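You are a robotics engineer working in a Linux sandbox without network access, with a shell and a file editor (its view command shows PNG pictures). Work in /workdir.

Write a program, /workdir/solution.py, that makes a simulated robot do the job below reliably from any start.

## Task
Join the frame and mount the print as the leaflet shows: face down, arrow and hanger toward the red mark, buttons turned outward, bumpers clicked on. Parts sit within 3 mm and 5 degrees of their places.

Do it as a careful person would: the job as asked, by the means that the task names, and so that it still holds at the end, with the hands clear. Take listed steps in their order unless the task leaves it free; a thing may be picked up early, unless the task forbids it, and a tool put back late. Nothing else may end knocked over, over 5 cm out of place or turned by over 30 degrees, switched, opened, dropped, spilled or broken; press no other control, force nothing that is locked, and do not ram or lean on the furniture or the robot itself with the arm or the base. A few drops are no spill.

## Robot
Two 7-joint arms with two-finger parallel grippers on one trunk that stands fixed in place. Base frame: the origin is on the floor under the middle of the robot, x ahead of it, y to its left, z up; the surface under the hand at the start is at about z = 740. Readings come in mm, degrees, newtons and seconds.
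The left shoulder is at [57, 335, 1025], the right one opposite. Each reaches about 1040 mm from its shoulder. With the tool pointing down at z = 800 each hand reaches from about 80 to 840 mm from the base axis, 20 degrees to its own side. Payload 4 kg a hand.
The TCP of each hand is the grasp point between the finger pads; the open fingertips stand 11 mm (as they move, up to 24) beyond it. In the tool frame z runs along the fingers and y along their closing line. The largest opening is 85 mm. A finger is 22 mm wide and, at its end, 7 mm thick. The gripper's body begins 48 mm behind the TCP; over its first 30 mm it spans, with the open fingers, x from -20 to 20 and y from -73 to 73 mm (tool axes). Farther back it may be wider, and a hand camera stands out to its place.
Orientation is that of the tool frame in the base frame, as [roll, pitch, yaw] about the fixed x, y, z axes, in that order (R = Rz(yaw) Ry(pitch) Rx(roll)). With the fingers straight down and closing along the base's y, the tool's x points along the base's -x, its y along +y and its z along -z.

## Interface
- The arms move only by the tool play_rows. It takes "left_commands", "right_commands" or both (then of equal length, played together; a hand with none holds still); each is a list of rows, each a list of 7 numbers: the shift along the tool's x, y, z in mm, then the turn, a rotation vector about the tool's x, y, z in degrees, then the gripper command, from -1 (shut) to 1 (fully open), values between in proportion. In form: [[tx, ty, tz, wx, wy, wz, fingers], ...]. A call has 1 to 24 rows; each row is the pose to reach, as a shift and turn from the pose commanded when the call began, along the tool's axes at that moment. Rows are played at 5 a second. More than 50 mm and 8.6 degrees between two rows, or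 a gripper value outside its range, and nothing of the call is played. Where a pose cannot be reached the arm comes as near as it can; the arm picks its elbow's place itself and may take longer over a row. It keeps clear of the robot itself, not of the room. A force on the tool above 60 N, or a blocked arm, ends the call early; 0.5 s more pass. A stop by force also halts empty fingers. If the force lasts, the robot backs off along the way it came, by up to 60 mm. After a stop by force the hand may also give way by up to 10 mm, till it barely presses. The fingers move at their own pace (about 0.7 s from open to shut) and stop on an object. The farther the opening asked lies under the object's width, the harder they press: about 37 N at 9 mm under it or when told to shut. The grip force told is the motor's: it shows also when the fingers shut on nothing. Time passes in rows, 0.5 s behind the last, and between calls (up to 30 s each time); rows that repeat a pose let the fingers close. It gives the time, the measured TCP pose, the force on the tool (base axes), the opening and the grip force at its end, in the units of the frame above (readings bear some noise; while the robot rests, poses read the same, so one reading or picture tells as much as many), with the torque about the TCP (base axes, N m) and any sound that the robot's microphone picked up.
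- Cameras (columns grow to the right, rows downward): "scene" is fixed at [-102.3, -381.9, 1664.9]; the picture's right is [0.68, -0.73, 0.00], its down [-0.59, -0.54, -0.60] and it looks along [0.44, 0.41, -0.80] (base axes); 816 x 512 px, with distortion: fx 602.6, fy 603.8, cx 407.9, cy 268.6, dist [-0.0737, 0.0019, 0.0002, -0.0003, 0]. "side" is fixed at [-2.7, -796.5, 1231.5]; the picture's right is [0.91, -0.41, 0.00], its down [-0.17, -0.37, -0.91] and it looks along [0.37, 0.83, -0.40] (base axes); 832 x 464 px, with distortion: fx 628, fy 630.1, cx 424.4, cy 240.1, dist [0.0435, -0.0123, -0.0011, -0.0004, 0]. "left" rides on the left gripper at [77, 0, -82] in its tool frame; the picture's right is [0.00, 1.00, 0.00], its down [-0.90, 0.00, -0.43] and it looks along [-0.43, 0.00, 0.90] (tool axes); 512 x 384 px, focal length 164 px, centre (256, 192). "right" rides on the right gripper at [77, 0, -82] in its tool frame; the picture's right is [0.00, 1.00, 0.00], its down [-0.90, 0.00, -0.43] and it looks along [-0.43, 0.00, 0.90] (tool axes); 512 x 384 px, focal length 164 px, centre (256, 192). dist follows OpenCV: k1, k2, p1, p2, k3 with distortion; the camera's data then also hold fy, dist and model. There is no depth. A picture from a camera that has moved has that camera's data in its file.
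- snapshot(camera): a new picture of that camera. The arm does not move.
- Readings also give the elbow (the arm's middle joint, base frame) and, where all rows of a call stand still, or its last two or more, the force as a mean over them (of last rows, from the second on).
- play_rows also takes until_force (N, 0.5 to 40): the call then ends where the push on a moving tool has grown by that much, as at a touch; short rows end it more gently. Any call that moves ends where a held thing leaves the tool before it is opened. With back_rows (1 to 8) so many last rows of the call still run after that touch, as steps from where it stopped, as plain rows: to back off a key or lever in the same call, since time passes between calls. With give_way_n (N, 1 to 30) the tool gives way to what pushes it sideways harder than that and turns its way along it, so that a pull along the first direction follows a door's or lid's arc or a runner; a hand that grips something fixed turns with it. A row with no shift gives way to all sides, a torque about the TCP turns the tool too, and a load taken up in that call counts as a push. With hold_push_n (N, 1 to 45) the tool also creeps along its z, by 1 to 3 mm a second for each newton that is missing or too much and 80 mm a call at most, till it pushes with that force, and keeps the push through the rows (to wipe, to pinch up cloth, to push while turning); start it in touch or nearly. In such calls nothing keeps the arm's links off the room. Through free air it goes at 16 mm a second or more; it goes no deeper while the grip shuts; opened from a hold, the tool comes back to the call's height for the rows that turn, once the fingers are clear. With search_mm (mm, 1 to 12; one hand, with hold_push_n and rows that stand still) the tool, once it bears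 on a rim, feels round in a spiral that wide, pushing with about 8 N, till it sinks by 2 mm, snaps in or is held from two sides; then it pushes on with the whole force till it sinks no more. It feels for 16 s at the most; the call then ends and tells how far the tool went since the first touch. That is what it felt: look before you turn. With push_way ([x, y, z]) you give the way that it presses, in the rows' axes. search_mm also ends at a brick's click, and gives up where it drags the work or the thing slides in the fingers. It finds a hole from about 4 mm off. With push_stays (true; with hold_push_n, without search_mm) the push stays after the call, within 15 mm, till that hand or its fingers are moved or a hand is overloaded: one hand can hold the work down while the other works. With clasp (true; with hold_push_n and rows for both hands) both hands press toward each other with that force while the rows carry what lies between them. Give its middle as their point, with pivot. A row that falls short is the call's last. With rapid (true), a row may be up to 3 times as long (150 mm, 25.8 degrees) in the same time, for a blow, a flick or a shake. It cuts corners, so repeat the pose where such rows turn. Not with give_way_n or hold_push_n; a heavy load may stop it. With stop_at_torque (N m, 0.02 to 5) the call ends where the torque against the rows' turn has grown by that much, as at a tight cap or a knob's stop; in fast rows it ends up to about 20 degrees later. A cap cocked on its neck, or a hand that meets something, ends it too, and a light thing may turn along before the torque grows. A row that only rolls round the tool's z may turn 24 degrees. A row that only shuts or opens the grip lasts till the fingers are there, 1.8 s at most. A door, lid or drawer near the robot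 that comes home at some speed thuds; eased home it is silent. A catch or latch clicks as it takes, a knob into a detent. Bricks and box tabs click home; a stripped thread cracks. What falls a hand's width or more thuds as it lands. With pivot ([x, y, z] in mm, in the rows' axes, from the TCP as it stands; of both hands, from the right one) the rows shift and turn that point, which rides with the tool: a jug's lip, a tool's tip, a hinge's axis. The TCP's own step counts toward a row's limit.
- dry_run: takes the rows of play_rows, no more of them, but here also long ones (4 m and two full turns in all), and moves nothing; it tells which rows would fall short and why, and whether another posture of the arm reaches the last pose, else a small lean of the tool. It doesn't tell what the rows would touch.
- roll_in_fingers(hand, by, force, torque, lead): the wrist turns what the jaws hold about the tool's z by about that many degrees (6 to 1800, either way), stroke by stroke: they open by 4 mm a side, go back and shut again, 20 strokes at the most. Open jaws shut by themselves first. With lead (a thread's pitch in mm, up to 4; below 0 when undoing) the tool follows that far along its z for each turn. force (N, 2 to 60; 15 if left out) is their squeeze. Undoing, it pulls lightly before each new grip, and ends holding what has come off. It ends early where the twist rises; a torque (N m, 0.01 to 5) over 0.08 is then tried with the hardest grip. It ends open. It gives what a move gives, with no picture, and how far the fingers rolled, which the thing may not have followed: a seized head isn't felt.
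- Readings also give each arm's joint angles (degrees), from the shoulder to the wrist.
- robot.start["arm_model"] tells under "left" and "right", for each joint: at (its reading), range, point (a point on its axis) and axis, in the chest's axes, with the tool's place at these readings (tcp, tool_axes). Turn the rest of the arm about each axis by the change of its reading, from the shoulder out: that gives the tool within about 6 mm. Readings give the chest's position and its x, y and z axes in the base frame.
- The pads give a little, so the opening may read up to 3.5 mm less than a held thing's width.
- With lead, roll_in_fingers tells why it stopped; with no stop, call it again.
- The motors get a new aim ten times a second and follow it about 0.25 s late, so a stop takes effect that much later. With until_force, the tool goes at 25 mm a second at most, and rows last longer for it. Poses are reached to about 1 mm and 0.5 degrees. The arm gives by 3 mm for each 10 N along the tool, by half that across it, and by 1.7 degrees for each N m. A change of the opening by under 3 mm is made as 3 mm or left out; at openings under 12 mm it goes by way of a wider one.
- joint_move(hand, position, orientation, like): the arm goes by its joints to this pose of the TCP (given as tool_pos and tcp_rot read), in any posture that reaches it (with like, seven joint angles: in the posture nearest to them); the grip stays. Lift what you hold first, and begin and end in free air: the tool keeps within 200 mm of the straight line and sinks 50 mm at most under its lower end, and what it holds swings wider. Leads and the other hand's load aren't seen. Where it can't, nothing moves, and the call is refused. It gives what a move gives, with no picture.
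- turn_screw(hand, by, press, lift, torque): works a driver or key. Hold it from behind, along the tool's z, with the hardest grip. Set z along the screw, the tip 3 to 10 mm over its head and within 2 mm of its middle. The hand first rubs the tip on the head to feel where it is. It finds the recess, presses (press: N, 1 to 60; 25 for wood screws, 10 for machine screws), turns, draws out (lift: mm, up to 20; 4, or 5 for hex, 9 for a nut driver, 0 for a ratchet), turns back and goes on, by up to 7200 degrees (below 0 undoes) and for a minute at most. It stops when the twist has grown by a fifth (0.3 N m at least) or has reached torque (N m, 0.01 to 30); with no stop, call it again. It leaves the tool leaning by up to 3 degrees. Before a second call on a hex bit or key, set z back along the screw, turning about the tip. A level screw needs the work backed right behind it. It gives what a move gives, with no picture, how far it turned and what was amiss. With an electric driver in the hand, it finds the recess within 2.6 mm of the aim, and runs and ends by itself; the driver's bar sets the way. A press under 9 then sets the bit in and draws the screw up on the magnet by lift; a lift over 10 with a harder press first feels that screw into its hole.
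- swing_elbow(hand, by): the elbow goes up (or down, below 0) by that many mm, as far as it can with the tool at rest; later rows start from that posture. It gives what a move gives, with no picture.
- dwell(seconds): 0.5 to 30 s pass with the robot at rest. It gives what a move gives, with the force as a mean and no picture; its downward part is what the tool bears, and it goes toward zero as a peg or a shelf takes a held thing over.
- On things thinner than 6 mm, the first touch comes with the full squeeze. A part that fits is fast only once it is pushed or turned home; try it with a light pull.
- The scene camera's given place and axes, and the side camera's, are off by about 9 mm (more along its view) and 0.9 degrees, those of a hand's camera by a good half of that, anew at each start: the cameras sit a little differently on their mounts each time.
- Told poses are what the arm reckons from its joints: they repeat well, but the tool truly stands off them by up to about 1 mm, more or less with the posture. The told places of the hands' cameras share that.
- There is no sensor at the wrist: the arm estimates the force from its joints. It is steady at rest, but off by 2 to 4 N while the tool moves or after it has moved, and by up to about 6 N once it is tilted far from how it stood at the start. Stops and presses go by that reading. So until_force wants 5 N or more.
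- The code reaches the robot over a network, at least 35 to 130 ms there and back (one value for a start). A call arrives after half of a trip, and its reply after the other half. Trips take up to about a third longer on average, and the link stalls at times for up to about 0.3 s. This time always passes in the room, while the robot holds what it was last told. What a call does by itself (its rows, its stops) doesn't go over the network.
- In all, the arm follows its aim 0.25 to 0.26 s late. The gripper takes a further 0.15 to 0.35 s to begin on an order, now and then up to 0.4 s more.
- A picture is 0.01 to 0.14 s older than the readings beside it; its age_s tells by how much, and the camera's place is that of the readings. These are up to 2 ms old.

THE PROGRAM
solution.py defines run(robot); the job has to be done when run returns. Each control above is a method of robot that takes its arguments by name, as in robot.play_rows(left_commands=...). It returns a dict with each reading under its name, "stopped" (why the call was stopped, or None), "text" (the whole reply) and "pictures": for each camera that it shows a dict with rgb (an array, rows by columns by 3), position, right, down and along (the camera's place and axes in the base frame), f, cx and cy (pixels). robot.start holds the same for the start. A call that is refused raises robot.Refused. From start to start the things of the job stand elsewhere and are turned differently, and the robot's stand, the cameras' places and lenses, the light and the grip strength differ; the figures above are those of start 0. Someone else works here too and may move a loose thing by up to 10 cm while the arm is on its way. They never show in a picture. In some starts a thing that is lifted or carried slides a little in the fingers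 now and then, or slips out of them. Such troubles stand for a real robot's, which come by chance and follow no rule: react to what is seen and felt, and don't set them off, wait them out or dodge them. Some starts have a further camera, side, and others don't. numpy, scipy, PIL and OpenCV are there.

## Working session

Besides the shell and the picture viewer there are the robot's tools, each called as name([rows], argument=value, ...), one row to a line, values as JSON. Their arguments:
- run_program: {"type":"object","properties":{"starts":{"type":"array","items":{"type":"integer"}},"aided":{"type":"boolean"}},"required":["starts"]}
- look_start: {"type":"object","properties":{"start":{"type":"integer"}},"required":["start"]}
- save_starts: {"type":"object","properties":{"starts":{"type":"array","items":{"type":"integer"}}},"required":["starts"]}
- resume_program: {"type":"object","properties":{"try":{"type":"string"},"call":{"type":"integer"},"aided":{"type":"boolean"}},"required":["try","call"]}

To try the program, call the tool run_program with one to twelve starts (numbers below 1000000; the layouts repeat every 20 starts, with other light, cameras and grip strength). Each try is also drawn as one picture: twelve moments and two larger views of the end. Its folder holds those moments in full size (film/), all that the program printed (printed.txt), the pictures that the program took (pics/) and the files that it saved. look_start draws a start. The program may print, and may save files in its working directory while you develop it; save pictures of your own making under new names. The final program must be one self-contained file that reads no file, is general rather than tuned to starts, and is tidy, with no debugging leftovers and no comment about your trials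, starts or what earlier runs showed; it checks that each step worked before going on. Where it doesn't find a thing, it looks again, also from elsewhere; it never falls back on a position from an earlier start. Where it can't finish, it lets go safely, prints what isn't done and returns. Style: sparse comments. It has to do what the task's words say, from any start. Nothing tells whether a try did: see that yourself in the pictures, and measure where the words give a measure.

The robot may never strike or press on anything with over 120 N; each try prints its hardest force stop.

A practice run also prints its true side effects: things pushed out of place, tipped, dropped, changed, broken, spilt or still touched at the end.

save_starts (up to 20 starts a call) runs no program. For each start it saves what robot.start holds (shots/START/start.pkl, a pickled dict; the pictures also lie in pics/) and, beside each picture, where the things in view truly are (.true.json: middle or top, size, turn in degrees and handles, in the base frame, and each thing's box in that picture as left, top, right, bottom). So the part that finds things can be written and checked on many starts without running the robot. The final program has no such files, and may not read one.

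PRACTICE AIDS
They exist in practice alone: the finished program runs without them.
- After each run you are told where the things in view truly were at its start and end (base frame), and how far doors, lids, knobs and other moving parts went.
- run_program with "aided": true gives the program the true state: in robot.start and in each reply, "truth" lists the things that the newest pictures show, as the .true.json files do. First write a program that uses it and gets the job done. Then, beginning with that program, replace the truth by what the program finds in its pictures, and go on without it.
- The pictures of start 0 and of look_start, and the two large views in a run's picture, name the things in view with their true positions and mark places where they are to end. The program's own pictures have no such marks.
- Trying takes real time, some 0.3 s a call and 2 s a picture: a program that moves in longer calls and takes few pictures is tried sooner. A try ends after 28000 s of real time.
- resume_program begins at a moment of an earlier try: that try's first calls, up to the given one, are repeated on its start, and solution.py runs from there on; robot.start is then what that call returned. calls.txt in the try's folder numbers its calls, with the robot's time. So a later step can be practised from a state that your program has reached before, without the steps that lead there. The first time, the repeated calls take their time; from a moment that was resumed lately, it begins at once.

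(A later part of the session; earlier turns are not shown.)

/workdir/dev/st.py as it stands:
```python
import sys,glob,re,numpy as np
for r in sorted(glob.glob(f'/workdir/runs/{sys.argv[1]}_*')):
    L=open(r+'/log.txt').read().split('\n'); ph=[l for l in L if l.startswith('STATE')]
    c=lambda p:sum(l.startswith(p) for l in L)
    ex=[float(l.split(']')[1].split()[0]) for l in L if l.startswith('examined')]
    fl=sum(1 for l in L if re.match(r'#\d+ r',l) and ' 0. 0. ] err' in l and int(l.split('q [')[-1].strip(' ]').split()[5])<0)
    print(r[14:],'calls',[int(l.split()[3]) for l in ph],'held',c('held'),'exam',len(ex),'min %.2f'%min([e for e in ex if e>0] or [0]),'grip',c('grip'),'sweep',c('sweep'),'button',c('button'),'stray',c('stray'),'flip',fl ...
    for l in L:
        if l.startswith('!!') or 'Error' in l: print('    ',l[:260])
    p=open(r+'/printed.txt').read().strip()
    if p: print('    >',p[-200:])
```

```bash
cd /workdir; python3 dev/st.py 040; for s in 28 31 29; do echo == $s; awk '/STATE 9/{f=1} f' runs/040_start$s/log.txt | sed -E 's/ err.* gap/ gap/; s/ F \[.*//' | grep -vE '^#' | cut -c1-150 | tail -16; done; grep -h '^right \[' runs/040_*/log.txt | awk '{printf "%s ",$NF}'
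```

```text
040_start22 calls [67, 180, 398, 438, 475, 526, 563, 663, 741] held 4 exam 7 min 0.77 grip 7 sweep 0 button 12 stray 0 flip 0 short 0
040_start24 calls [67, 271] held 5 exam 10 min 0.35 grip 3 sweep 0 button 0 stray 2 flip 0 short 0
     !! r [417.25 121.03 830. -90. 0. 0. ] pose [416.9 121.4 828.8 -90.1 -0.1 0.2] Upset('the right hand was stopped: stopped in row 9 (right hand): the held thing left the tool; the commanded pose is now the measured one')
    > Stopped, as a key was not found. Not done: pressing in the keys, laying in the acrylic, laying in the mount, laying in the print, laying in the back, turning the buttons, clicking on the bumpers.
040_start25 calls [67, 198, 451, 490, 527, 578, 614, 716, 798] held 4 exam 8 min 0.76 grip 8 sweep 0 button 12 stray 0 flip 0 short 0
040_start26 calls [67] held 3 exam 0 min 0.00 grip 0 sweep 0 button 0 stray 0 flip 0 short 0
    >  was not found. Not done: laying the mouldings, pressing in the keys, laying in the acrylic, laying in the mount, laying in the print, laying in the back, turning the buttons, clicking on the bumpers.
040_start28 calls [67] held 0 exam 0 min 0.00 grip 0 sweep 0 button 0 stray 0 flip 0 short 0
    >  was not found. Not done: laying the mouldings, pressing in the keys, laying in the acrylic, laying in the mount, laying in the print, laying in the back, turning the buttons, clicking on the bumpers.
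040_start29 calls [67] held 3 exam 0 min 0.00 grip 0 sweep 0 button 0 stray 0 flip 0 short 0
    >  was not found. Not done: laying the mouldings, pressing in the keys, laying in the acrylic, laying in the mount, laying in the print, laying in the back, turning the buttons, clicking on the bumpers.
040_start31 calls [67] held 1 exam 0 min 0.00 grip 0 sweep 0 button 0 stray 0 flip 0 short 0
    >  was not found. Not done: laying the mouldings, pressing in the keys, laying in the acrylic, laying in the mount, laying in the print, laying in the back, turning the buttons, clicking on the bumpers.
040_start35 calls [67] held 3 exam 0 min 0.00 grip 0 sweep 0 button 0 stray 0 flip 0 short 0
    >  was not found. Not done: laying the mouldings, pressing in the keys, laying in the acrylic, laying in the mount, laying in the print, laying in the back, turning the buttons, clicking on the bumpers.
040_start37 calls [67] held 1 exam 0 min 0.00 grip 0 sweep 0 button 0 stray 0 flip 0 short 0
    >  was not found. Not done: laying the mouldings, pressing in the keys, laying in the acrylic, laying in the mount, laying in the print, laying in the back, turning the buttons, clicking on the bumpers.
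040_start43 calls [67, 192, 478, 516, 553, 604, 641, 743, 825] held 4 exam 9 min 0.82 grip 9 sweep 0 button 12 stray 0 flip 0 short 0
     !! r [ 328.15 246.17 835.7 -135. 0. 0. ] pose [274.6 228.6 827.8 -88.2 -0. 0. ] Upset('the right hand was stopped: stopped in row 1 (right hand): the held thing left the tool; the commanded pose is now the measured one')
040_start77 calls [67, 178, 417, 456, 493, 544, 581, 751, 848] held 4 exam 9 min 0.48 grip 7 sweep 0 button 18 stray 0 flip 0 short 0
040_start80 calls [67, 171, 373, 413, 450, 501, 538, 688, 763] held 4 exam 7 min 0.73 grip 7 sweep 0 button 16 stray 0 flip 0 short 0
== 28
STATE 9 call 67
VIEW 18 right [ 437.62 -150.2 960.1 -90.1 0. 0.1 ]
VIEW 19 right [ 402.88 -148.46 835.03 -269.5 0.1 0.1 ]
VIEW 20 right [ 403.29 -151.4 834.1 -89.9 -0. 0.1 ]
VIEW 21 right [ 437.29 -230.7 899.1 -89.9 -0. 0.1 ]
VIEW 22 right [ 563.79 -151.6 833.6 -89.9 -0. 0.1 ]
VIEW 23 right [ 528.1 -151.23 939.1 -179.9 -0. -0. ]
VIEW 24 right [ 563.19 -151.38 834.17 -90.2 -0.2 0.1 ]
VIEW 25 right [ 407.74 -130.6 939.03 -0.3 -0. -0.1 ]
VIEW 26 right [ 564.75 -151.2 833.6 -90.3 0. 0.1 ]
VIEW 27 right [467.62 -31. 958.8 -90.4 0. 0.1 ]
VIEW 28 right [ 563.62 -151.8 834.1 -90.4 0. 0.1 ]
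== 31
held [ 0.44 0.36 -12.1 0.15] [ 0.78 -0.38 -12.03 0.08 0.47] 0.9181034482758621
felt 0.0
VIEW 21 right [ 387.09 -249.26 959.06 -90.2 0.1 0.1 ]
VIEW 22 right [ 512.79 -249.86 833.76 -90.2 0.1 0.1 ]
VIEW 23 right [ 386.89 -329.26 899.46 -90.2 0.1 0.1 ]
VIEW 24 right [ 477.93 -271.33 834.46 -91.5 0.1 -0.1 ]
VIEW 25 right [ 475.38 -265.9 834.2 -90.6 -0. -0.2 ]
VIEW 26 right [ 475.45 -265.7 834.2 -90.1 -0. -0.2 ]
VIEW 27 right [ 475.27 -265.6 834.2 -90.2 -0. -0.1 ]
VIEW 28 right [ 477.6 -249.12 938.9 -180.2 -0.2 0. ]
VIEW 29 right [ 357.7 -229.26 939.1 0. 0.1 0. ]
VIEW 30 right [ 417.64 -128.5 958.9 -89.8 -0. 0.3 ]
VIEW 31 right [ 476.2 -267.96 834.36 -90.3 0.1 -0. ]
VIEW 32 right [ 475.04 -265.26 834.16 -90.3 0.1 -0.1 ]
VIEW 33 right [ 474.79 -265.67 834.24 -90.4 -0.4 -0.3 ]
VIEW 34 right [ 474.63 -265.46 834.26 -90.3 0.1 -0.3 ]
== 29
VIEW 21 right [ 384.27 -249.24 959.23 -90.1 -0.1 0. ]
VIEW 22 right [ 384.37 -329.54 900.03 -90.1 -0.1 0. ]
VIEW 23 right [ 523.9 -313.82 835.03 -84.9 -0.09 -0.11]
VIEW 24 right [415.47 19.74 829.36 -89.8 0.1 0. ]
held [ -0.19 -0.06 -11.8 0.08] [ 0.15 0.17 -10.82 0.05 0.23] 0.9245283018867925
felt -0.20000000000004547
VIEW 25 right [ 385.55 -248.54 959.33 -90.4 -0.1 -0.2 ]
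VIEW 26 right [ 398.3 -297.48 834.67 -90.3 -0.2 0. ]
VIEW 27 right [415.32 19.66 828.93 -89.9 -0.1 -0.2 ]
held [ -0.43 0.67 -12. 0.31] [ 0.43 0.12 -11.01 -0.01 -0.34] 0.94375
felt -0.10000000000002274
VIEW 28 right [ 385.07 -249.4 959.9 -90.1 0. 0. ]
VIEW 29 right [ 384.77 -329.6 899.9 -90.1 0. 0. ]
VIEW 30 right [ 475.31 -249.97 939.47 -180.1 0. 0.2 ]
VIEW 31 right [ 355.8 -230.11 939.4 -0.2 -0.1 0. ]
VIEW 32 right [ 415.64 -129.9 959.4 -90.1 0. 0.3 ]
0.04407367 0.040007815 0.036054324 0.045848615 -0.109531194 0.042381592 0.032238655 0.039638806 -0.08422964 0.043807875 0.028860794 0.0457881 
```

```bash
cd /workdir; wc -l src/*.py; cat src/a_head.py src/c_view.py src/d_shapes.py
```

```text
   86 src/a_head.py
  148 src/b_hand.py
  149 src/c_view.py
  124 src/d_shapes.py
   55 src/d_sheet.py
  103 src/d_small.py
   28 src/d_space.py
  290 src/e_job.py
  199 src/f_keys.py
  105 src/g_sheets.py
   88 src/h_back.py
   19 src/y_run.py
 1394 total
"""Joins a picture frame face down in its jig and mounts the print. Units: mm, degrees, N."""
from collections import namedtuple
from contextlib import suppress
from functools import cache, cached_property, partial

import cv2
import numpy as np
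from scipy import ndimage
from scipy.optimize import least_squares
from scipy.spatial.transform import Rotation

TABLE = 740.0
BOARD = TABLE + 12
FLOOR = BOARD + 10
BRACKET = BOARD + 18
TOP = FLOOR + 19
LIP = FLOOR + 5
LONG, SHORT = 119.0, 94.0
BITE = 14.0
DOWN = np.diag([-1.0, 1.0, -1.0])
POSTURE = [-20, 15, -35, 90, 10, 80, 90]
SLACK = np.array([1.2, 1.2, 1.2, 0.4, 0.4, 0.4])


class Trouble(Exception):
    """A step cannot be finished."""


class Upset(Trouble):
    """A move was stopped, or the held thing has left the fingers."""


def turn(v):
    return Rotation.from_rotvec(v, degrees=True).as_matrix()


def rotvec(R):
    return Rotation.from_matrix(R).as_rotvec(degrees=True)


def rz(a):
    c, s = np.cos(np.radians(a)), np.sin(np.radians(a))
    return np.array([[c, -s, 0], [s, c, 0], [0, 0, 1.0]])


def wrap(a, period=360.0):
    return (a + period / 2) % period - period / 2


def axes(pose):
    """A pose is x, y, z, the yaw of the upright tool, and its lean about the base's x and y."""
    return turn([pose[4], pose[5], 0]) @ rz(pose[3]) @ DOWN


def angles(R, near):
    """The yaw and lean of these tool axes, with the yaw next to near."""
    hinge = np.cross([0, 0, -1.0], R[:, 2])
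    size = np.linalg.norm(hinge)
    lean = hinge / max(size, 1e-9) * np.degrees(np.arctan2(size, -R[2, 2]))
    return near + wrap(rotvec(turn(lean).T @ R @ DOWN)[2] - near), lean[:2]


def placed(points, at):
    return np.asarray(points, float) @ rz(at[3]).T + at[:3]


def local(points, at):
    return (np.asarray(points, float) - at[:3]) @ rz(at[3])


def beside(at, x, y, z, yaw=0.0):
    return np.r_[placed([x, y, z], at), at[3] + yaw]


def box(xs, ys, zs):
    return np.array([[x, y, z] for z in zs for x in xs for y in ys], float)


def tip(gap):
    """How far the fingertips stand beyond the TCP at this opening."""
    return 23.8 - 57.15 * (1 - np.sqrt(1 - ((gap / 2 - 4.8) / 57.15) ** 2))


def apart(a, b):
    return np.linalg.norm(np.subtract(a[:2], b[:2]))


class View:
    """A picture of a hand's camera, with its colours and its place corrected."""

    def __init__(self, picture, hand):
        self.rgb = balanced(picture["rgb"], hand.gain)
        self.f, self.centre = picture["f"], np.array([picture["cx"], picture["cy"]]) - 0.5
        self.told = picture["position"] - hand.datum, np.c_[picture["right"], picture["down"], picture["along"]]
        self.pose, self.gap = hand.pose.copy(), hand.gap
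        self.pose[:3] = self.told[0] - axes(self.pose) @ [77, 0, -82]
        self.remount(hand.mount)
        self.mask_fingers(3 if hand.mount.any() else 8)

    def remount(self, mount):
        self.eye = self.told[0] + self.told[1] @ mount[:3]
        self.frame = self.told[1] @ turn(mount[3:])

    def mask_fingers(self, m):
        t, g = tip(self.gap), self.gap / 2
        parts = [box((-20, 14 + m), (-40, 40), (-52 + m, -70))]
        for k in 1, -1:
            xs = -11 - m, 11 + m
            parts.append(np.r_[box(xs, (k * (g - m), k * (g + 8 + m)), [t + m]), box(xs, (k * (g - m), k * (g + 16 + m)), [t - 40])])
            parts.append(np.r_[box((-17 - m, 17 + m), (k * (g - m), k * (g + 28)), [t - 36]), box((-22, 22), (k * (8 - m), k * 80), [-62])])
        self.free = np.float32(~self.cover([self.pose[:3] + part @ axes(self.pose).T for part in parts]))
        self.free[345:] = 0

    @cached_property
    def soft(self):
        return cv2.GaussianBlur(self.rgb, (0, 0), 0.7)

    def cover(self, bodies):
        """The pixels that these convex bodies fill."""
        mask = np.zeros(self.rgb.shape[:2], np.uint8)
        for body in bodies:
            corners = np.round(16 * np.clip(self.pix(body), -2e4, 2e4)).astype(np.int32)
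            cv2.fillConvexPoly(mask, cv2.convexHull(corners), 1, shift=4)
        return mask > 0

    def pix(self, points):
        d = (np.asarray(points, float) - self.eye) @ self.frame
        return self.centre + self.f * d[..., :2] / np.maximum(d[..., 2:], 1e-3)

    def ground(self, uv, z):
        ray = np.append((uv - self.centre) / self.f, 1) @ self.frame.T
        return self.eye + ray * (z - self.eye[2]) / ray[2]

    def plan(self, image, at, half, res):
        """The picture laid on the level plane through at; the first index runs along its x."""
        xs, ys = (np.arange(-h, h + res / 2, res) for h in half)
        grid = np.stack([*np.meshgrid(xs, ys, indexing="ij"), np.zeros((len(xs), len(ys)))], -1)
        uv = self.pix(placed(grid, at))
        return sample(image, uv), sample(self.free, uv) > 0.99, grid

    def edges(self, lines, image, reach, least):
        """Finds where the image falls off to the right of each line. Gives line, column, row, and the probes' count."""
        found, probes = [np.zeros((0, 3))], 0
        ks = np.arange(-reach - 2, reach + 2.01, 0.5)
        for i, (a, b) in enumerate(self.pix(lines)):
            length = np.linalg.norm(b - a)
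            if not 3 < length < 3000:
                continue
            e = (b - a) / length
            n = np.array([-e[1], e[0]])
            mid = a + np.linspace(1.5, length - 1.5, int((length - 3) / 2) + 1)[:, None] * e
            uv = mid[:, None] + ks[:, None] * n
            seen = sample(self.free, uv).min(1) > 0.99
            fall = -2 * ndimage.gaussian_filter1d(sum(sample(image, uv + w * e) for w in (-0.7, 0, 0.7)) / 3, 1.2, order=1)
            j = 4 + fall[:, 4:-4].argmax(1)
            before, peak, after = (fall[np.arange(len(j)), j + d] for d in (-1, 0, 1))
            d = ks[j] + 0.25 * (before - after) / np.minimum(before - 2 * peak + after, -1e-6)
            good = seen & (peak > least) & (peak >= before) & (peak >= after)
            found.append(np.c_[np.full(len(j), i), mid + d[:, None] * n][good])
            probes += seen.sum()
        return np.concatenate(found), probes

    def misfit(self, lines, found):
        uv = self.pix(lines)[found[:, 0].astype(int)]
        e, q = uv[:, 1] - uv[:, 0], found[:, 1:] - uv[:, 0]
        return (e[:, 0] * q[:, 1] - e[:, 1] * q[:, 0]) / np.linalg.norm(e, axis=1)


def balanced(raw, gain):
    """Overexposed channels are raised to the others, so that white stays white."""
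    rgb, full = raw * gain, raw > 250
    rgb = np.where(full, rgb.max(2, keepdims=True), rgb)
    rgb[full.all(2)] = 255
    return np.float32(np.minimum(rgb, 255))


def sample(image, uv):
    uv = np.clip(uv, -9, 9999).astype(np.float32)
    return cv2.remap(image, uv[..., 0], uv[..., 1], cv2.INTER_LINEAR)


def pale(view):
    return view.rgb.min(2)


def blue(view):
    return view.rgb[..., 2] - (view.rgb[..., 0] + view.rgb[..., 1]) / 2


def ruddy(view):
    return view.rgb @ np.float32([1, -1.55, 0.55])


def dark(view):
    return -view.rgb.max(2)


def tints(view, blur=0.8):
    """Log brightness, and the logs of red over green and of green over blue."""
    r, g, b = np.log(cv2.GaussianBlur(view.rgb, (0, 0), blur) + 6).transpose(2, 0, 1)
    return np.dstack([g, r - g, g - b])


def loop(n, first=0):
    return first + np.c_[np.arange(n), np.roll(np.arange(n), -1)]


def hull(view, points):
    order = cv2.convexHull(view.pix(points).astype(np.float32), returnPoints=False, clockwise=True)[:, 0]
    return np.c_[order, np.roll(order, -1)]


def fit(views, shape, guess, spread, feature, reaches, pairs=hull, least=3.0):
    """Fits shape(x) to the edges in the views. Gives x and the share of the outline that was found."""
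    guess, spread = np.array(guess, float), np.array(spread, float)
    x, loose = guess.copy(), spread > 0
    images = [feature(v) for v in views]
    for reach in reaches:
        points = shape(x)
        links = [pairs(v, points) if callable(pairs) else pairs for v in views]
        found, probes = zip(*[v.edges(points[k], im, reach, least) for v, k, im in zip(views, links, images)])
        soft = max(0.35, reach / 5)

        def errors(y):
            x[loose] = y
            points = shape(x)
            return np.concatenate([v.misfit(points[k], f) for v, k, f in zip(views, links, found)])

        def cost(y):
            e = errors(y)
            return np.r_[np.sign(e) * soft * np.sqrt(np.log1p((e / soft) ** 2)), 0.6 * (y - guess[loose]) / spread[loose]]

        e = errors(least_squares(cost, x[loose], max_nfev=40, x_scale=spread[loose]).x)
    return x, np.sum(np.abs(e) < 0.9) / max(sum(probes), 12)


PLATE = box((-108, 108), (-133, 133), (BOARD - BRACKET, FLOOR - BRACKET))
GREEN = np.array([116, 124, 111])
CORNERS = ((1, 1), (-1, 1), (-1, -1), (1, -1))
ELBOW = np.array([[0, 0, 0], [-48, 0, 0], [-48, -12, 0], [-12, -12, 0], [-12, -48, 0], [0, -48, 0]]) + [106.3, 131.3, 0]
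BRACKETS = np.concatenate([(ELBOW * [i, j, 1])[::i * j] for i, j in CORNERS])
BRACKET_LINKS = np.concatenate([loop(6, 6 * k) for k in range(4)])
BRACKET_BACKS = BRACKET_LINKS[np.isclose(np.abs(BRACKETS[BRACKET_LINKS]), ELBOW[0]).all(2).any(1)]


def moulding(half):
    """Corners about the middle of the top face; the inner side is toward +y."""
    profile = ((0, -18), (0, -1), (1, 0), (28, 0), (34, -14), (34, -18), (33, -19), (1, -19))
    return np.array([[k * (half - y), y - 14, z] for k in (1, -1) for y, z in profile])


def find_plate(view):
    """The blue plate's place, turned so that its x points at the red mark."""
    at = np.r_[view.pose[:2], FLOOR, 0]
    t, seen, grid = view.plan(tints(view), at, (400, 500), 2)
    warmth = t[..., 1] + t[..., 2]
    blues = cv2.morphologyEx(np.uint8(seen & (warmth < np.percentile(warmth[seen], 3) + 0.28)), cv2.MORPH_OPEN, np.ones((5, 5)))
    count, labels = cv2.connectedComponents(blues)
    for k in range(1, count):
        middle, size, yaw = cv2.minAreaRect(grid[labels == k][:, :2].astype(np.float32))
        if abs(min(size) - 216) < 30 and abs(max(size) - 266) < 35:
            for way in (0, 180):
                plate = np.r_[at[:2] + middle, BRACKET, wrap(yaw + way + 90 * (size[0] > size[1]))]
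                mark, _, _ = view.plan(tints(view), np.r_[placed([98, 0, FLOOR - BRACKET], plate), plate[3]], (14, 14), 1)
                if np.sum(mark[..., 1] > np.median(t[labels == k][:, 1]) + 0.7) > 15:
                    return plate
    return None


def balance(view, jig):
    """The gains that give the board round the jig its true colour in this camera; its shaded parts are not overexposed."""
    rgb, seen, grid = view.plan(view.rgb, np.r_[placed([-30, 0, 0], jig)[:2], BOARD, jig[3]], (155, 200), 3)
    rgb = rgb[seen & ((grid[..., 0] < -100) | (np.abs(grid[..., 1]) > 160))]
    return GREEN / np.median(rgb[rgb[:, 1] <= np.median(rgb[:, 1])], 0)


def calibrate(views, jig, mount):
    """Fits the jig's place and the camera's mount together; also gives the worst view's share of the outline."""
    def seen_as(points):
        def shape(x):
            for view in views:
                view.remount(x[4:])
            return placed(points, x)
        return shape

    plate, brackets = seen_as(PLATE), seen_as(BRACKETS)
    guess, spread = np.r_[jig, mount], np.array([30, 30, 0.01, 5, 8, 8, 10, 0.8, 0.8, 0.8])
    corners = []
    for view in views:
        tries = [fit([view], plate, guess + np.eye(10)[6] * z, spread, blue, (22, 10, 5))[0] for z in (-8, 8)]
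        x, _ = max((fit([view], brackets, x, spread, pale, (5, 3, 2), BRACKET_LINKS) for x in tries), key=lambda t: t[1])
        corners.append(view.pix(brackets(x)))

    def errors(x):
        points = brackets(x)
        return np.r_[np.ravel([view.pix(points) - c for view, c in zip(views, corners)]), (x - guess) / spread]

    x = least_squares(errors, guess, loss="soft_l1", x_scale=spread).x
    x, _ = fit(views, brackets, x, spread, pale, (3, 2, 2), BRACKET_LINKS)
    return x[:4], x[4:], min(fit([view], brackets, x, spread / 1000, pale, (2,), BRACKET_LINKS)[1] for view in views)


def hue(view):
    t = tints(view)
    return t[..., 1] - 0.45 * t[..., 2]


def table_hue(view, jig):
    """The hue of the bare table, taken round the board's right end."""
    h, seen, grid = view.plan(hue(view), np.r_[placed([-30, -330, 0], jig)[:2], TABLE, jig[3]], (230, 230), 4)
    return np.median(h[seen & (grid[..., 1] < -125) & (np.abs(grid[..., 0]) < 170)])


def find_mouldings(view, table):
    """The mouldings that lie whole in the view: (half length, place)."""
    at = np.r_[view.pose[:2], BOARD + 14, 0]
    h, seen, grid = view.plan(hue(view), at, (330, 330), 1.5)
    wood = cv2.morphologyEx((seen & (h > table + 0.045)).astype(np.uint8), cv2.MORPH_OPEN, np.ones((5, 5)))
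    count, labels = cv2.connectedComponents(wood, connectivity=4)
    out = []
    for k in range(1, count):
        middle, size, yaw = cv2.minAreaRect(grid[labels == k][:, :2].astype(np.float32))
        if not (140 < max(size) < 255 and 20 < min(size) < 58):
            continue
        yaw += 90 * (size[1] > size[0])
        tries = []
        for half in LONG, SHORT:
            for flip in 0, 180:
                def shape(x):
                    return placed(moulding(half), x)
                place, share = fit([view], shape, [*(at[:2] + middle), BOARD + 19, yaw + flip], [10, 10, 0, 6], ruddy, (9, 5, 2), least=1.5)
                body = (view.plan(np.float32(view.cover([shape(place)])), at, (330, 330), 1.5)[0] > 0.5) & seen
                overlap = np.sum(body & (labels == k)) / np.sum(body | (labels == k))
                tries.append((overlap + 0.3 * share, overlap, half, place))
        _, overlap, half, place = max(tries, key=lambda t: t[0])
        if overlap > 0.72:
            out.append((half, place))
    return out



def find_stray(views, table, half, near, laid):
    """The rough place of a moulding that has fallen near a point, maybe across the laid ones; or None."""
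    x, y = np.abs(np.mgrid[-70:71, -18:19] * 2.0)
    body, ring = (x < half - 17) & (y < 14), (x < half + 14) & (y < 32) & ((x > half) | (y > 21))
    model = np.float32(body / body.sum() - 0.7 * ring / ring.sum())
    marks = [np.float32(np.where(hue(v) > table + 0.045, 1.0 - 0.8 * v.cover(laid), -0.5)) for v in views]
    tries = []
    for z in BOARD + 14, FLOOR + 14, TOP + 4, TOP + 14:
        for yaw in range(0, 180, 3):
            at = np.r_[near[:2], z, yaw]
            plans, seen, grids = zip(*[v.plan(mark, at, (250, 146), 2) for v, mark in zip(views, marks)])
            scores = cv2.matchTemplate(np.float32(np.sum(np.multiply(plans, seen), 0) / np.maximum(np.sum(seen, 0), 1)), model, cv2.TM_CCORR)
            i, j = np.unravel_index(scores.argmax(), scores.shape)
            tries.append((scores.max(), beside(at, *grids[0][i + 70, j + 18])))
    score, place = max(tries, key=lambda t: t[0])
    log('stray', score, place)
    return place if score > 0.7 else None
```

```bash
cd /workdir; cat src/e_job.py; cat dev/off.py dev/vw.py dev/hooks.py dev/mk.sh
```

```text
class Job:
    def __init__(self, robot):
        self.left, self.right = Hand(robot, "left"), Hand(robot, "right")
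        self.hand = self.right
        self.jig = None
        self.stack = FLOOR
        self.laid, self.racks, self.sheets = [], [], []
        self.passed, self.last, self.origin = [], None, None

    def at(self, x, y, z, yaw=0.0):
        """A place given from the jig's middle, x toward the red mark; z is the base's."""
        return np.r_[placed([x, y, 0], self.jig)[:2], z, self.jig[3] + yaw]

    def ground(self, point):
        """The height of the top under a point."""
        x, y, _ = local(point[:3], self.jig)
        for (a, b), level in ((66, 91), self.stack), ((SHORT, LONG), TOP), ((108, 133), FLOOR):
            if abs(x) < a and abs(y) < b:
                return level
        return BOARD if abs(x + 30) < 172 and abs(y) < 440 else TABLE

    def blocks(self):
        """What the hand has to keep clear of; the leaflet stands beyond the board."""
        out = [(self.at(0, 0, FLOOR), 108, 133), (self.at(280, 0, 1000), 100, 450)]
        out += [(beside(self.at(*spot), 0, 3, 0), half, 17) for half, spot in self.laid]
        for i, j in CORNERS:
            out += [(self.at(82 * i, 125 * j, BRACKET), 24, 6), (self.at(100 * i, 107 * j, BRACKET), 6, 24)]
        out += [(self.at(x, y + 79 * k, BRACKET + 1), 9, 11) for x, y in self.racks for k in (1, -1)]
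        return out + [(self.at(x, y, BOARD + 130), 6, 90) for x, y, _ in self.sheets]

    def room(self, pose, opening):
        return clearance(pose, gripper(round(opening)), self.blocks())

    def park(self, hand):
        if hand.want[2] < 940:
            hand.go(hand.nearest([*hand.want[:2], 940]), lean=(0, 0))
        hand.go([420, 430 * hand.side, 1070], 90 * hand.side, (0, 0))

    def use(self, hand):
        if hand is not self.hand:
            self.park(self.hand)
            self.hand = hand
        return hand

    def reaching(self, place):
        """The hand to use at a place: the present one if it will do."""
        return max((self.left, self.right), key=lambda h: min(h.margin(place), 40) + 1e-3 * (h is self.hand))

    def travel(self, pose):
        """Goes over to a pose, as low as the way is clear."""
        hand = self.hand
        for z in 828, 860, 905, 940:
            a, b = (np.r_[hand.nearest([*p[:2], max(p[2], z)], p[4:]), p[3:]] for p in (hand.want, pose))
            if all(self.room(a + t * (b - a), max(hand.gap, hand.opening)) > 8 for t in np.linspace(0.05, 1, 12)):
                break
        for p in a, b, pose:
            if np.abs(p - hand.want).max() > 0.5:
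                hand.go(p, p[3], p[4:])

    def visit(self, x, y, z, yaw):
        """Looks from a place over the board, or from as near to it as the arm comes."""
        hand, spot = self.hand, self.at(x, y, z, yaw)
        hand.opening = 85
        self.travel(np.r_[hand.nearest(spot), min(spot[3] + 360 * np.arange(-1, 2), key=hand.twist), 0, 0])
        return hand.look()

    def look_down(self, point):
        """Looks with the camera straight over a point, or failing that from high over it."""
        hand = self.hand
        poses = (np.r_[beside(np.r_[point[:2], z, yaw], 77, 0, 0), 0, 0] for z in (823, 850, 880, 925) for yaw in hand.yaws(self.jig[3], 45))
        high = np.r_[hand.nearest([*point[:2], 940]), hand.want[3], 0, 0]
        self.travel(next((p for p in poses if hand.margin(p) > 10 and self.room(p, hand.opening) > 8), high))
        return hand.look()

    def feel(self, spot, level, force=6):
        """Sets the shut fingertips down at a spot; gives the height of the touch over the level."""
        hand = self.hand
        over = level + tip(0) + 24
        hand.height(max(hand.want[2], over))
        hand.go([*spot[:2], over], lean=(0, 0))
        hand.grip(0)
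        hand.height(over - 31, step=3, until_force=force)
        log('felt', hand.pose[2] - level - tip(0))
        return hand.pose[2] - level - tip(0)

    def press(self, force, more=0):
        """Presses where the fingertips stand; more is a further way in mm."""
        hand = self.hand
        hand.stay(8, hold_push_n=force)
        if more:
            hand.play([hand.aim - [0, 0, more, 0, 0, 0]] * 3, bears=True)
        log('pressed', hand.pose[2] - tip(0), hand.force)
        hand.height(hand.pose[2] + 45)

    def survey(self):
        """Finds the jig; with each hand, feels the height of its floor and calibrates the camera on it."""
        self.left.unfold()
        self.right.unfold()
        for x, y in (440, 0), (440, 130), (440, -130), (560, 0), (340, 0):
            self.right.go(self.right.nearest([x, y, 1030 if x > 500 else 1000]), 0, (0, 0))
            self.jig = find_plate(self.right.look())
            if self.jig is not None:
                break
        else:
            raise Trouble("the jig was not found")
        for hand in self.right, self.left:
            self.use(hand)
            s = hand.side
            hand.go(self.at(0, 0, 940), self.jig[3] + 90 * s)
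            hand.gain = balance(hand.look(), self.jig)
            log('gain', hand.gain)
            rise = self.feel(self.jig, FLOOR)
            if not -6 < rise < 15:
                raise Trouble("the jig's floor was not felt")
            hand.rebase([0, 0, rise])
            hand.height(860)
            for d in 0, 15, -15:
                views = [self.visit(x + d, y, z, yaw) for x, y, z, yaw in ((0, 20 * s, 860, 90 * s), (-20, 0, 860, 180), (20, 0, 860, 0),
                                                                          (30, -120 * s, 930, 0), (30, 120 * s, 930, 0))]
                jig, mount, share = calibrate(views, self.jig, hand.mount)
                if share > 0.6:
                    break
            else:
                raise Trouble(f"the {hand.name} camera could not be calibrated on the jig")
            hand.mount, hand.table = mount, table_hue(views[4 if s < 0 else 3], jig)
            if hand is self.right:
                self.jig = jig
            hand.rebase([*(jig - self.jig)[:2], 0])
            log(hand.name, jig, hand.mount, share, hand.datum, hand.table)
        self.survey_racks()

    def survey_racks(self):
        self.use(self.left)
        for d in 0, 15, -15:
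            views = [self.visit(x + d + 77, 295, 930, 0) for x in (-200, -120, -35, 50)]
            found = find_sheets(views, self.jig)
            log('sheets', np.ravel(found))
            if min(score for _, _, score in found) > 0.33:
                self.racks = [(x, y) for x, y, _ in found]
                self.sheets = [(*local(foot[:3], self.jig)[:2], turned) for foot, turned in name_sheets(views, [self.at(*r, BOARD) for r in self.racks])]
                log('named', np.ravel(self.sheets))
                return
        raise Trouble("the four sheets were not found in their racks")

    def sight_jig(self):
        """The board is loose, so the jig is looked up again."""
        for spot in (0, 20 * self.hand.side, 880, 90 * self.hand.side), (-20, 0, 900, 180), (20, 0, 900, 0):
            view = self.visit(*spot)
            jig, share = fit([view], lambda x: placed(BRACKETS, x), self.jig, [8, 8, 0, 1.5], pale, (10, 5, 2), BRACKET_BACKS)
            log('jig', jig - self.jig, share)
            if share > 0.5:
                self.jig = jig
                return view
        raise Trouble("the jig was not found again")

    def loose_mouldings(self, view, half):
        return [p for h, p in find_mouldings(view, self.hand.table)
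                if h == half and (np.abs(local(p[:3], self.jig)[:2]) > (108, 133)).any()]

    def take_moulding(self, half, goal):
        """Lifts a moulding; gives its place from the tool, and the tool's yaw at the goal."""
        hand = self.hand
        for spot in (-30, -300, 960, 90 * hand.side), (-30, -380, 900, 90 * hand.side), (60, -300, 940, 180), (-60, -280, 940, 0), (0, -180, 960, 270):
            found = self.loose_mouldings(self.visit(*spot), half)
            place = max(found, key=lambda p: min(hand.margin(p + [0, 0, 60, 0]), 40) - abs(wrap(p[3] - goal[3])) / 20, default=None)
            for _ in range(4):
                if place is None or hand.margin(place + [0, 0, 60, 0]) < -15:
                    break
                swing = wrap(goal[3] - place[3])
                plans = [(place[3] + 180 * k, place[3] + 180 * k + s) for k in range(-4, 5) for s in (swing, swing - 360, swing + 360)]
                start, end = min(plans, key=lambda p: max(map(hand.twist, p)) + 0.1 * abs(p[0] - p[1]))
                hand.go([*place[:2], 835], start)
                before, place = place, min(self.loose_mouldings(hand.look(), half), key=lambda p: apart(p, place), default=None)
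                if place is None or apart(place, before) > 8 or abs(wrap(place[3] - before[3])) > 5:
                    continue
                start += wrap(place[3] - start, 180)
                end += wrap(place[3] - before[3])
                hand.opening = 42
                hand.settle([*place[:2], BOARD + 19 + tip(42) + 6], start)
                if not hand.height(BOARD + 7.5 + tip(28), step=4, until_force=8) and 23 < hand.grip(0) < 30:
                    self.origin = place
                    grip = np.r_[local(place[:3], hand.pose), wrap(place[3] - hand.pose[3])]
                    hand.height(830)
                    return grip, end
                hand.grip(42)
                hand.height(835)
                hand.opening = 85
        raise Trouble("a moulding was not found")

    def held_moulding(self, half, grip):
        """Shows the moulding against the jig's floor; gives where it is in the hand, or None if it hangs amiss."""
        hand = self.hand
        yaw = hand.yaws(self.jig[3] + 90, 180)[0]
        hand.go(placed([30, 0, 0], np.r_[self.jig[:2], 830, yaw]), yaw, (0, 0))
        view = hand.look()

        def shape(x):
            return placed(placed(moulding(half) @ turn([0, x[4], 0]).T, x), view.pose)
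        tries = [fit([view], shape, [x, *grip[1:], 0], [8, 0.7, 1.5, 0.5, 2], lambda v: -blue(v), (7, 3, 2)) for x in range(-72, 73, 12)]
        seen, share = max(tries, key=lambda t: t[1])
        log('held', grip, seen, share)
        return np.r_[seen[:2], grip[2], seen[3]] if share > 0.8 and abs(seen[0]) < 25 and abs(seen[4]) < 4 else None

    def return_moulding(self):
        """Lays the held moulding back where the last one was taken."""
        hand = self.hand
        hand.height(845)
        hand.go([*self.origin[:2], 845], hand.yaws(self.origin[3], 180)[0], (0, 0))
        hand.let_go()

    def clear_stray(self, half, near):
        """Finds a moulding that fell or did not sit; unless it lies free on the board, it is laid back there."""
        hand = self.hand
        x, y, _ = local(near[:3], self.jig)
        views = [self.visit(min(x, 60), y, 930, yaw) for yaw in (90, 270)]
        place = find_stray(views, hand.table, half, near, [placed(moulding(h), self.at(*spot)) for h, spot in self.laid])
        if place is None or any(apart(p, place) < 20 and abs(local(p[:3], self.jig)[1]) > 133 + half for p in self.loose_mouldings(views[0], half)):
            return
        yaw = min(hand.yaws(place[3], 180), key=hand.twist)
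        poses = [np.r_[beside(place, x, 0, tip(28) - 5)[:3], yaw, 0, 0] for x in (0, 20, -20, 40, -40)]
        pose = max(poses, key=lambda p: min(self.room(p, 50), 3))
        hand.go([*pose[:2], 860], yaw)
        top = place[2] + 8 + self.feel(pose, place[2] + 8)
        hand.shift([0, 0, 12])
        hand.grip(52)
        hand.height(top - 11 + tip(28), step=4, until_force=8)
        if 20 < hand.grip(0) < 36:
            return self.return_moulding()
        hand.grip(52)
        hand.height(860)

    def seat_long(self, grip, goal):
        """One tip goes in first and finds its bracket, so that the other clears its own."""
        hand = self.hand
        hand.carry(grip, beside(goal, -2.5, 3, 24), (0, 2.5))
        hand.carry(grip, beside(goal, -2.5, 3, 7.7), (0, 2.5), step=4, until_force=8)
        for x, y, z, pitch in (3, 3, 7.7, 2.5), (2.5, 3, 2.5, 0), (2, 3, -3, 0), (0, -4, -1, 0):
            hand.carry(grip, beside(goal, x, y, z), (0, pitch), step=2, rate=1, bears=True)
        hand.grip(42)

    def seat_short(self, grip, goal):
        """Goes in over the brackets; pushed into the mitres, it lines up and sinks."""
        hand = self.hand
        hand.carry(grip, beside(goal, 0, -5, 26))
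        hand.carry(grip, beside(goal, 0, -5, 11), step=4, until_force=8)
        hand.carry(grip, beside(goal, 0, 3, 11), step=3, bears=True)
        hand.carry(grip, beside(goal, 0, 3, -2), step=3, until_force=10)
        hand.grip(42)

    def nudge_short(self, goal):
        hand = self.hand
        hand.height(TOP + tip(0) + 25)
        hand.grip(42)
        grip = np.array([0, 0, 11.5 - tip(28), 180 * np.round((goal[3] - hand.want[3]) / 180)])
        hand.carry(grip, beside(goal, 0, -2, 30))
        for y, z in (-2, 3), (11.5, 3), (0, 1), (11.5, 1), (0, 1), (0, 30):
            hand.carry(grip, beside(goal, 0, y, z), step=6, until_force=20)

    def lay_moulding(self, half, goal):
        hand = self.use(self.right if self.right.margin(goal) > 0 else self.left)
        stray = None
        for _ in range(6):
            try:
                if stray is not None:
                    self.clear_stray(half, stray)
                grip, yaw = self.take_moulding(half, goal)
                grip, stray = self.held_moulding(half, grip), None
                if grip is None:
                    self.return_moulding()
                    continue
                hand.go(self.at(0, 0, 830), yaw)
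                (self.seat_long if half == LONG else self.seat_short)(grip, goal)
                rise = self.feel(goal, TOP, 9)
                if rise > 1.5 and half == SHORT:
                    self.nudge_short(goal)
                    rise = self.feel(goal, TOP, 9)
                hand.height(835)
                if abs(rise) < 1.5:
                    return
                stray = goal
            except Upset:
                stray = hand.pose.copy()
                hand.let_go()
        raise Trouble("a moulding did not go into the jig")

    def lay_frame(self):
        for half, spot in (LONG, (80, 0, TOP, 90)), (LONG, (-80, 0, TOP, -90)), (SHORT, (0, 105, TOP, 180)), (SHORT, (0, -105, TOP, 0)):
            self.lay_moulding(half, self.at(*spot))
            self.laid.append((half, spot))
from sol import *; import vw, pickle, time, glob
np.set_printoptions(precision=2,suppress=True,linewidth=200)
class H: pass
def startv(s,name,mount=np.zeros(6)):
    class Rb: start=pickle.load(open(f'../shots/{s}/start.pkl','rb'))
    h=Hand(Rb,name); h.mount=mount; return View(Rb.start['pictures'][name],h)
def draw(v,lines=(),s=2,col=(0,255,255),im=None):
    if im is None: im=vw.up(np.clip(v.rgb,0,255).astype(np.uint8),s)
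    for L in lines:
        for a,b in (v.pix(L)+.5)*s-.5:
            if np.abs([a,b]).max()<1e4: cv2.line(im,tuple(np.round(a*16).astype(int)),tuple(np.round(b*16).astype(int)),col,1,cv2.LINE_AA,4)
    return im
def planim(v,at,half,res):
    im,seen,g=v.plan(v.rgb,np.array(at,float),half,res); return np.clip(im,0,255).astype(np.uint8)[::-1,::-1]
def rdir(run):
    if isinstance(run,tuple): return f'/workdir/runs/{run[0]:03d}_start{run[1]}'
    return sorted(glob.glob(f'/workdir/runs/{run:03d}_*'))[0]
def getv(run,k):
    if k<0: k=len(glob.glob(rdir(run)+'/v*.pkl'))+1+k
    d=pickle.load(open(rdir(run)+f'/v{k}.pkl','rb')); v=View.__new__(View); v.__dict__.update(d); v.rgb=v.rgb.astype(np.float32); v.free=v.free.astype(np.float32); return v
def state(run,tag): return pickle.load(open(rdir(run)+f'/state_{tag}.pkl','rb'))
def raw(v): return np.clip(v.rgb,0,255).astype(np.uint8)
import json
def truth(s):
    out={}
    for f in glob.glob(f'/workdir/shots/{s%20}/pics/*.true.json'):
        d=json.load(open(f)); d=d if isinstance(d,list) else [x for v in d.values() if isinstance(v,list) for x in v]
        for t in d: out[(t['name'],tuple(t.get('centre',t.get('top',[]))))]=t
    return list(out.values())
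import numpy as np, cv2, pickle
def load(p): return pickle.load(open(p,'rb'))
def proj(pic,P):
    d=np.asarray(P,float)-np.array(pic['position']); z=d@np.array(pic['along'])
    x=d@np.array(pic['right'])/z; y=d@np.array(pic['down'])/z
    if 'dist' in pic:
        k=pic['dist']; r2=x*x+y*y; f=1+k[0]*r2+k[1]*r2*r2
        x,y=x*f+2*k[2]*x*y+k[3]*(r2+2*x*x), y*f+k[2]*(r2+2*y*y)+2*k[3]*x*y
    return np.stack([pic['cx']+pic['f']*x,pic['cy']+pic.get('fy',pic['f'])*y],-1)
def rect(pic,o,ex,ey,w,h,s):
    j,i=np.meshgrid(np.arange(int(w*s))/s,np.arange(int(h*s))/s)
    P=np.array(o)+j[...,None]*np.array(ex)+i[...,None]*np.array(ey)
    uv=proj(pic,P).astype(np.float32)
    return cv2.remap(pic['rgb'],uv[...,0]-.5,uv[...,1]-.5,cv2.INTER_CUBIC)
def top(pic,cx,cy,z,w,h,s):
    "x up, y left"
    return rect(pic,[cx+h/2,cy+w/2,z],[0,-1,0],[-1,0,0],w,h,s)
def save(n,im): cv2.imwrite('/workdir/view/'+n+'.png',np.ascontiguousarray(im[...,::-1]))
def grid(ims,c):
    h=max(i.shape[0] for i in ims); w=max(i.shape[1] for i in ims)
    r=(len(ims)+c-1)//c; G=np.zeros((r*h,c*w,3),np.uint8)
    for k,i in enumerate(ims): G[k//c*h:k//c*h+i.shape[0],k%c*w:k%c*w+i.shape[1]]=i
    return G
def up(im,s): return cv2.resize(im,None,fx=s,fy=s,interpolation=cv2.INTER_CUBIC)

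import pickle, sys, os, time as _t
np.set_printoptions(precision=2,suppress=True,linewidth=220)
def log(*a):
    with open('log.txt','a') as f: print(' '.join(str(x) for x in a).replace('  ',' ').replace('  ',' ').replace('  ',' '),file=f)
_play=Hand.play
def play(s,poses,**how):
    goal=np.array(poses[-1])
    try: r=_play(s,poses,**how)
    except Exception as e:
        log('!!',s.name[0],goal,'pose',s.pose,repr(e)[:300]); raise
    log(f'#{CALLS[0]}',s.name[0],goal,'err',s.pose-goal,'gap',s.gap,'F',s.force,'T',np.array(s.robot.last[s.name+'_torque']),how or '','TOUCH' if r else '',[l[:110] for l in s.robot.last['text'].split('\n') if not l.startswith(('time_s','left_','right_','chest','stops so')) and 'as was asked' not in l and 'joints allow' not in l] or '','q',np.array(s.robot.last[s.name+'_joint angles']).round().astype(int))
    return r
Hand.play=play
_look=Hand.look; NV=[0]; CALLS=[0]
def look(s):
    v=_look(s); NV[0]+=1
    d=dict(v.__dict__); d.pop('soft',0); d['rgb']=v.rgb.astype(np.uint8); d['free']=v.free.astype(np.uint8)
    pickle.dump(d,open(f'v{NV[0]}.pkl','wb')); log('VIEW',NV[0],s.name,v.pose); return v
Hand.look=look
class Count:
    def __init__(s,r): s.r=r; s.start=r.start; s.Refused=r.Refused
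    def __getattr__(s,n):
        f=getattr(s.r,n)
        def g(**k):
            o=f(**k); CALLS[0]+=1; s.last=o; return o
        return g
def save(job,tag):
    d={k:v for k,v in job.__dict__.items() if k not in('robot','left','right','hand')}; d['hand']=job.hand.name
    for n in('left','right'): d[n]={k:v for k,v in getattr(job,n).__dict__.items() if k!='robot'}
    d['calls']=CALLS[0]
    pickle.dump(d,open(f'state_{tag}.pkl','wb')); log('STATE',tag,'call',CALLS[0])
def load(robot,path):
    job=Job(Count(robot)); d=pickle.load(open('/workdir/runs/'+path+'.pkl','rb')); CALLS[0]=d.pop('calls')
    for n in('left','right'): getattr(job,n).__dict__.update(d.pop(n))
    job.__dict__.update(d); job.hand=getattr(job,d['hand']); return job
def things(job):
    if 'truth' not in job.hand.robot.start: return ''
    o=job.hand.robot.snapshot(camera=job.hand.name)
    return [(t['name'][:7],t['centre'],t.get('yaw'),t.get('tilt')) for t in o.get('truth',[]) if t.get('tilt',0)%90 and 'button'!=t['name'][-6:]]
def match(robot,pattern):
    import glob
    def off(d):
        n=pickle.load(open(d,'rb'))['calls']
        return abs(float(open(os.path.dirname(d)+'/calls.txt').read().split('\n')[n-1].split()[1])-robot.start['time_s'])
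    ds=sorted(glob.glob('/workdir/runs/'+pattern+'.pkl'),key=off); log('MATCH',robot.start['time_s'],[(d[14:-4],round(off(d),2)) for d in ds[:3]])
    assert off(ds[0])<2
    return load(robot,ds[0][14:-4])

_run=run
def run(robot):
    try: _run(Count(robot))
    except Exception:
        import traceback; log(traceback.format_exc()); raise
#!/bin/bash
# mk.sh [devmain [state]]  -> solution.py
cd /workdir; cat src/[a-y]_*.py > solution.py
cp solution.py dev/sol.py
if [ -n "$1" ]; then cat dev/hooks.py dev/$1 >> solution.py; echo "WHICH='$2'" >> solution.py; fi
```

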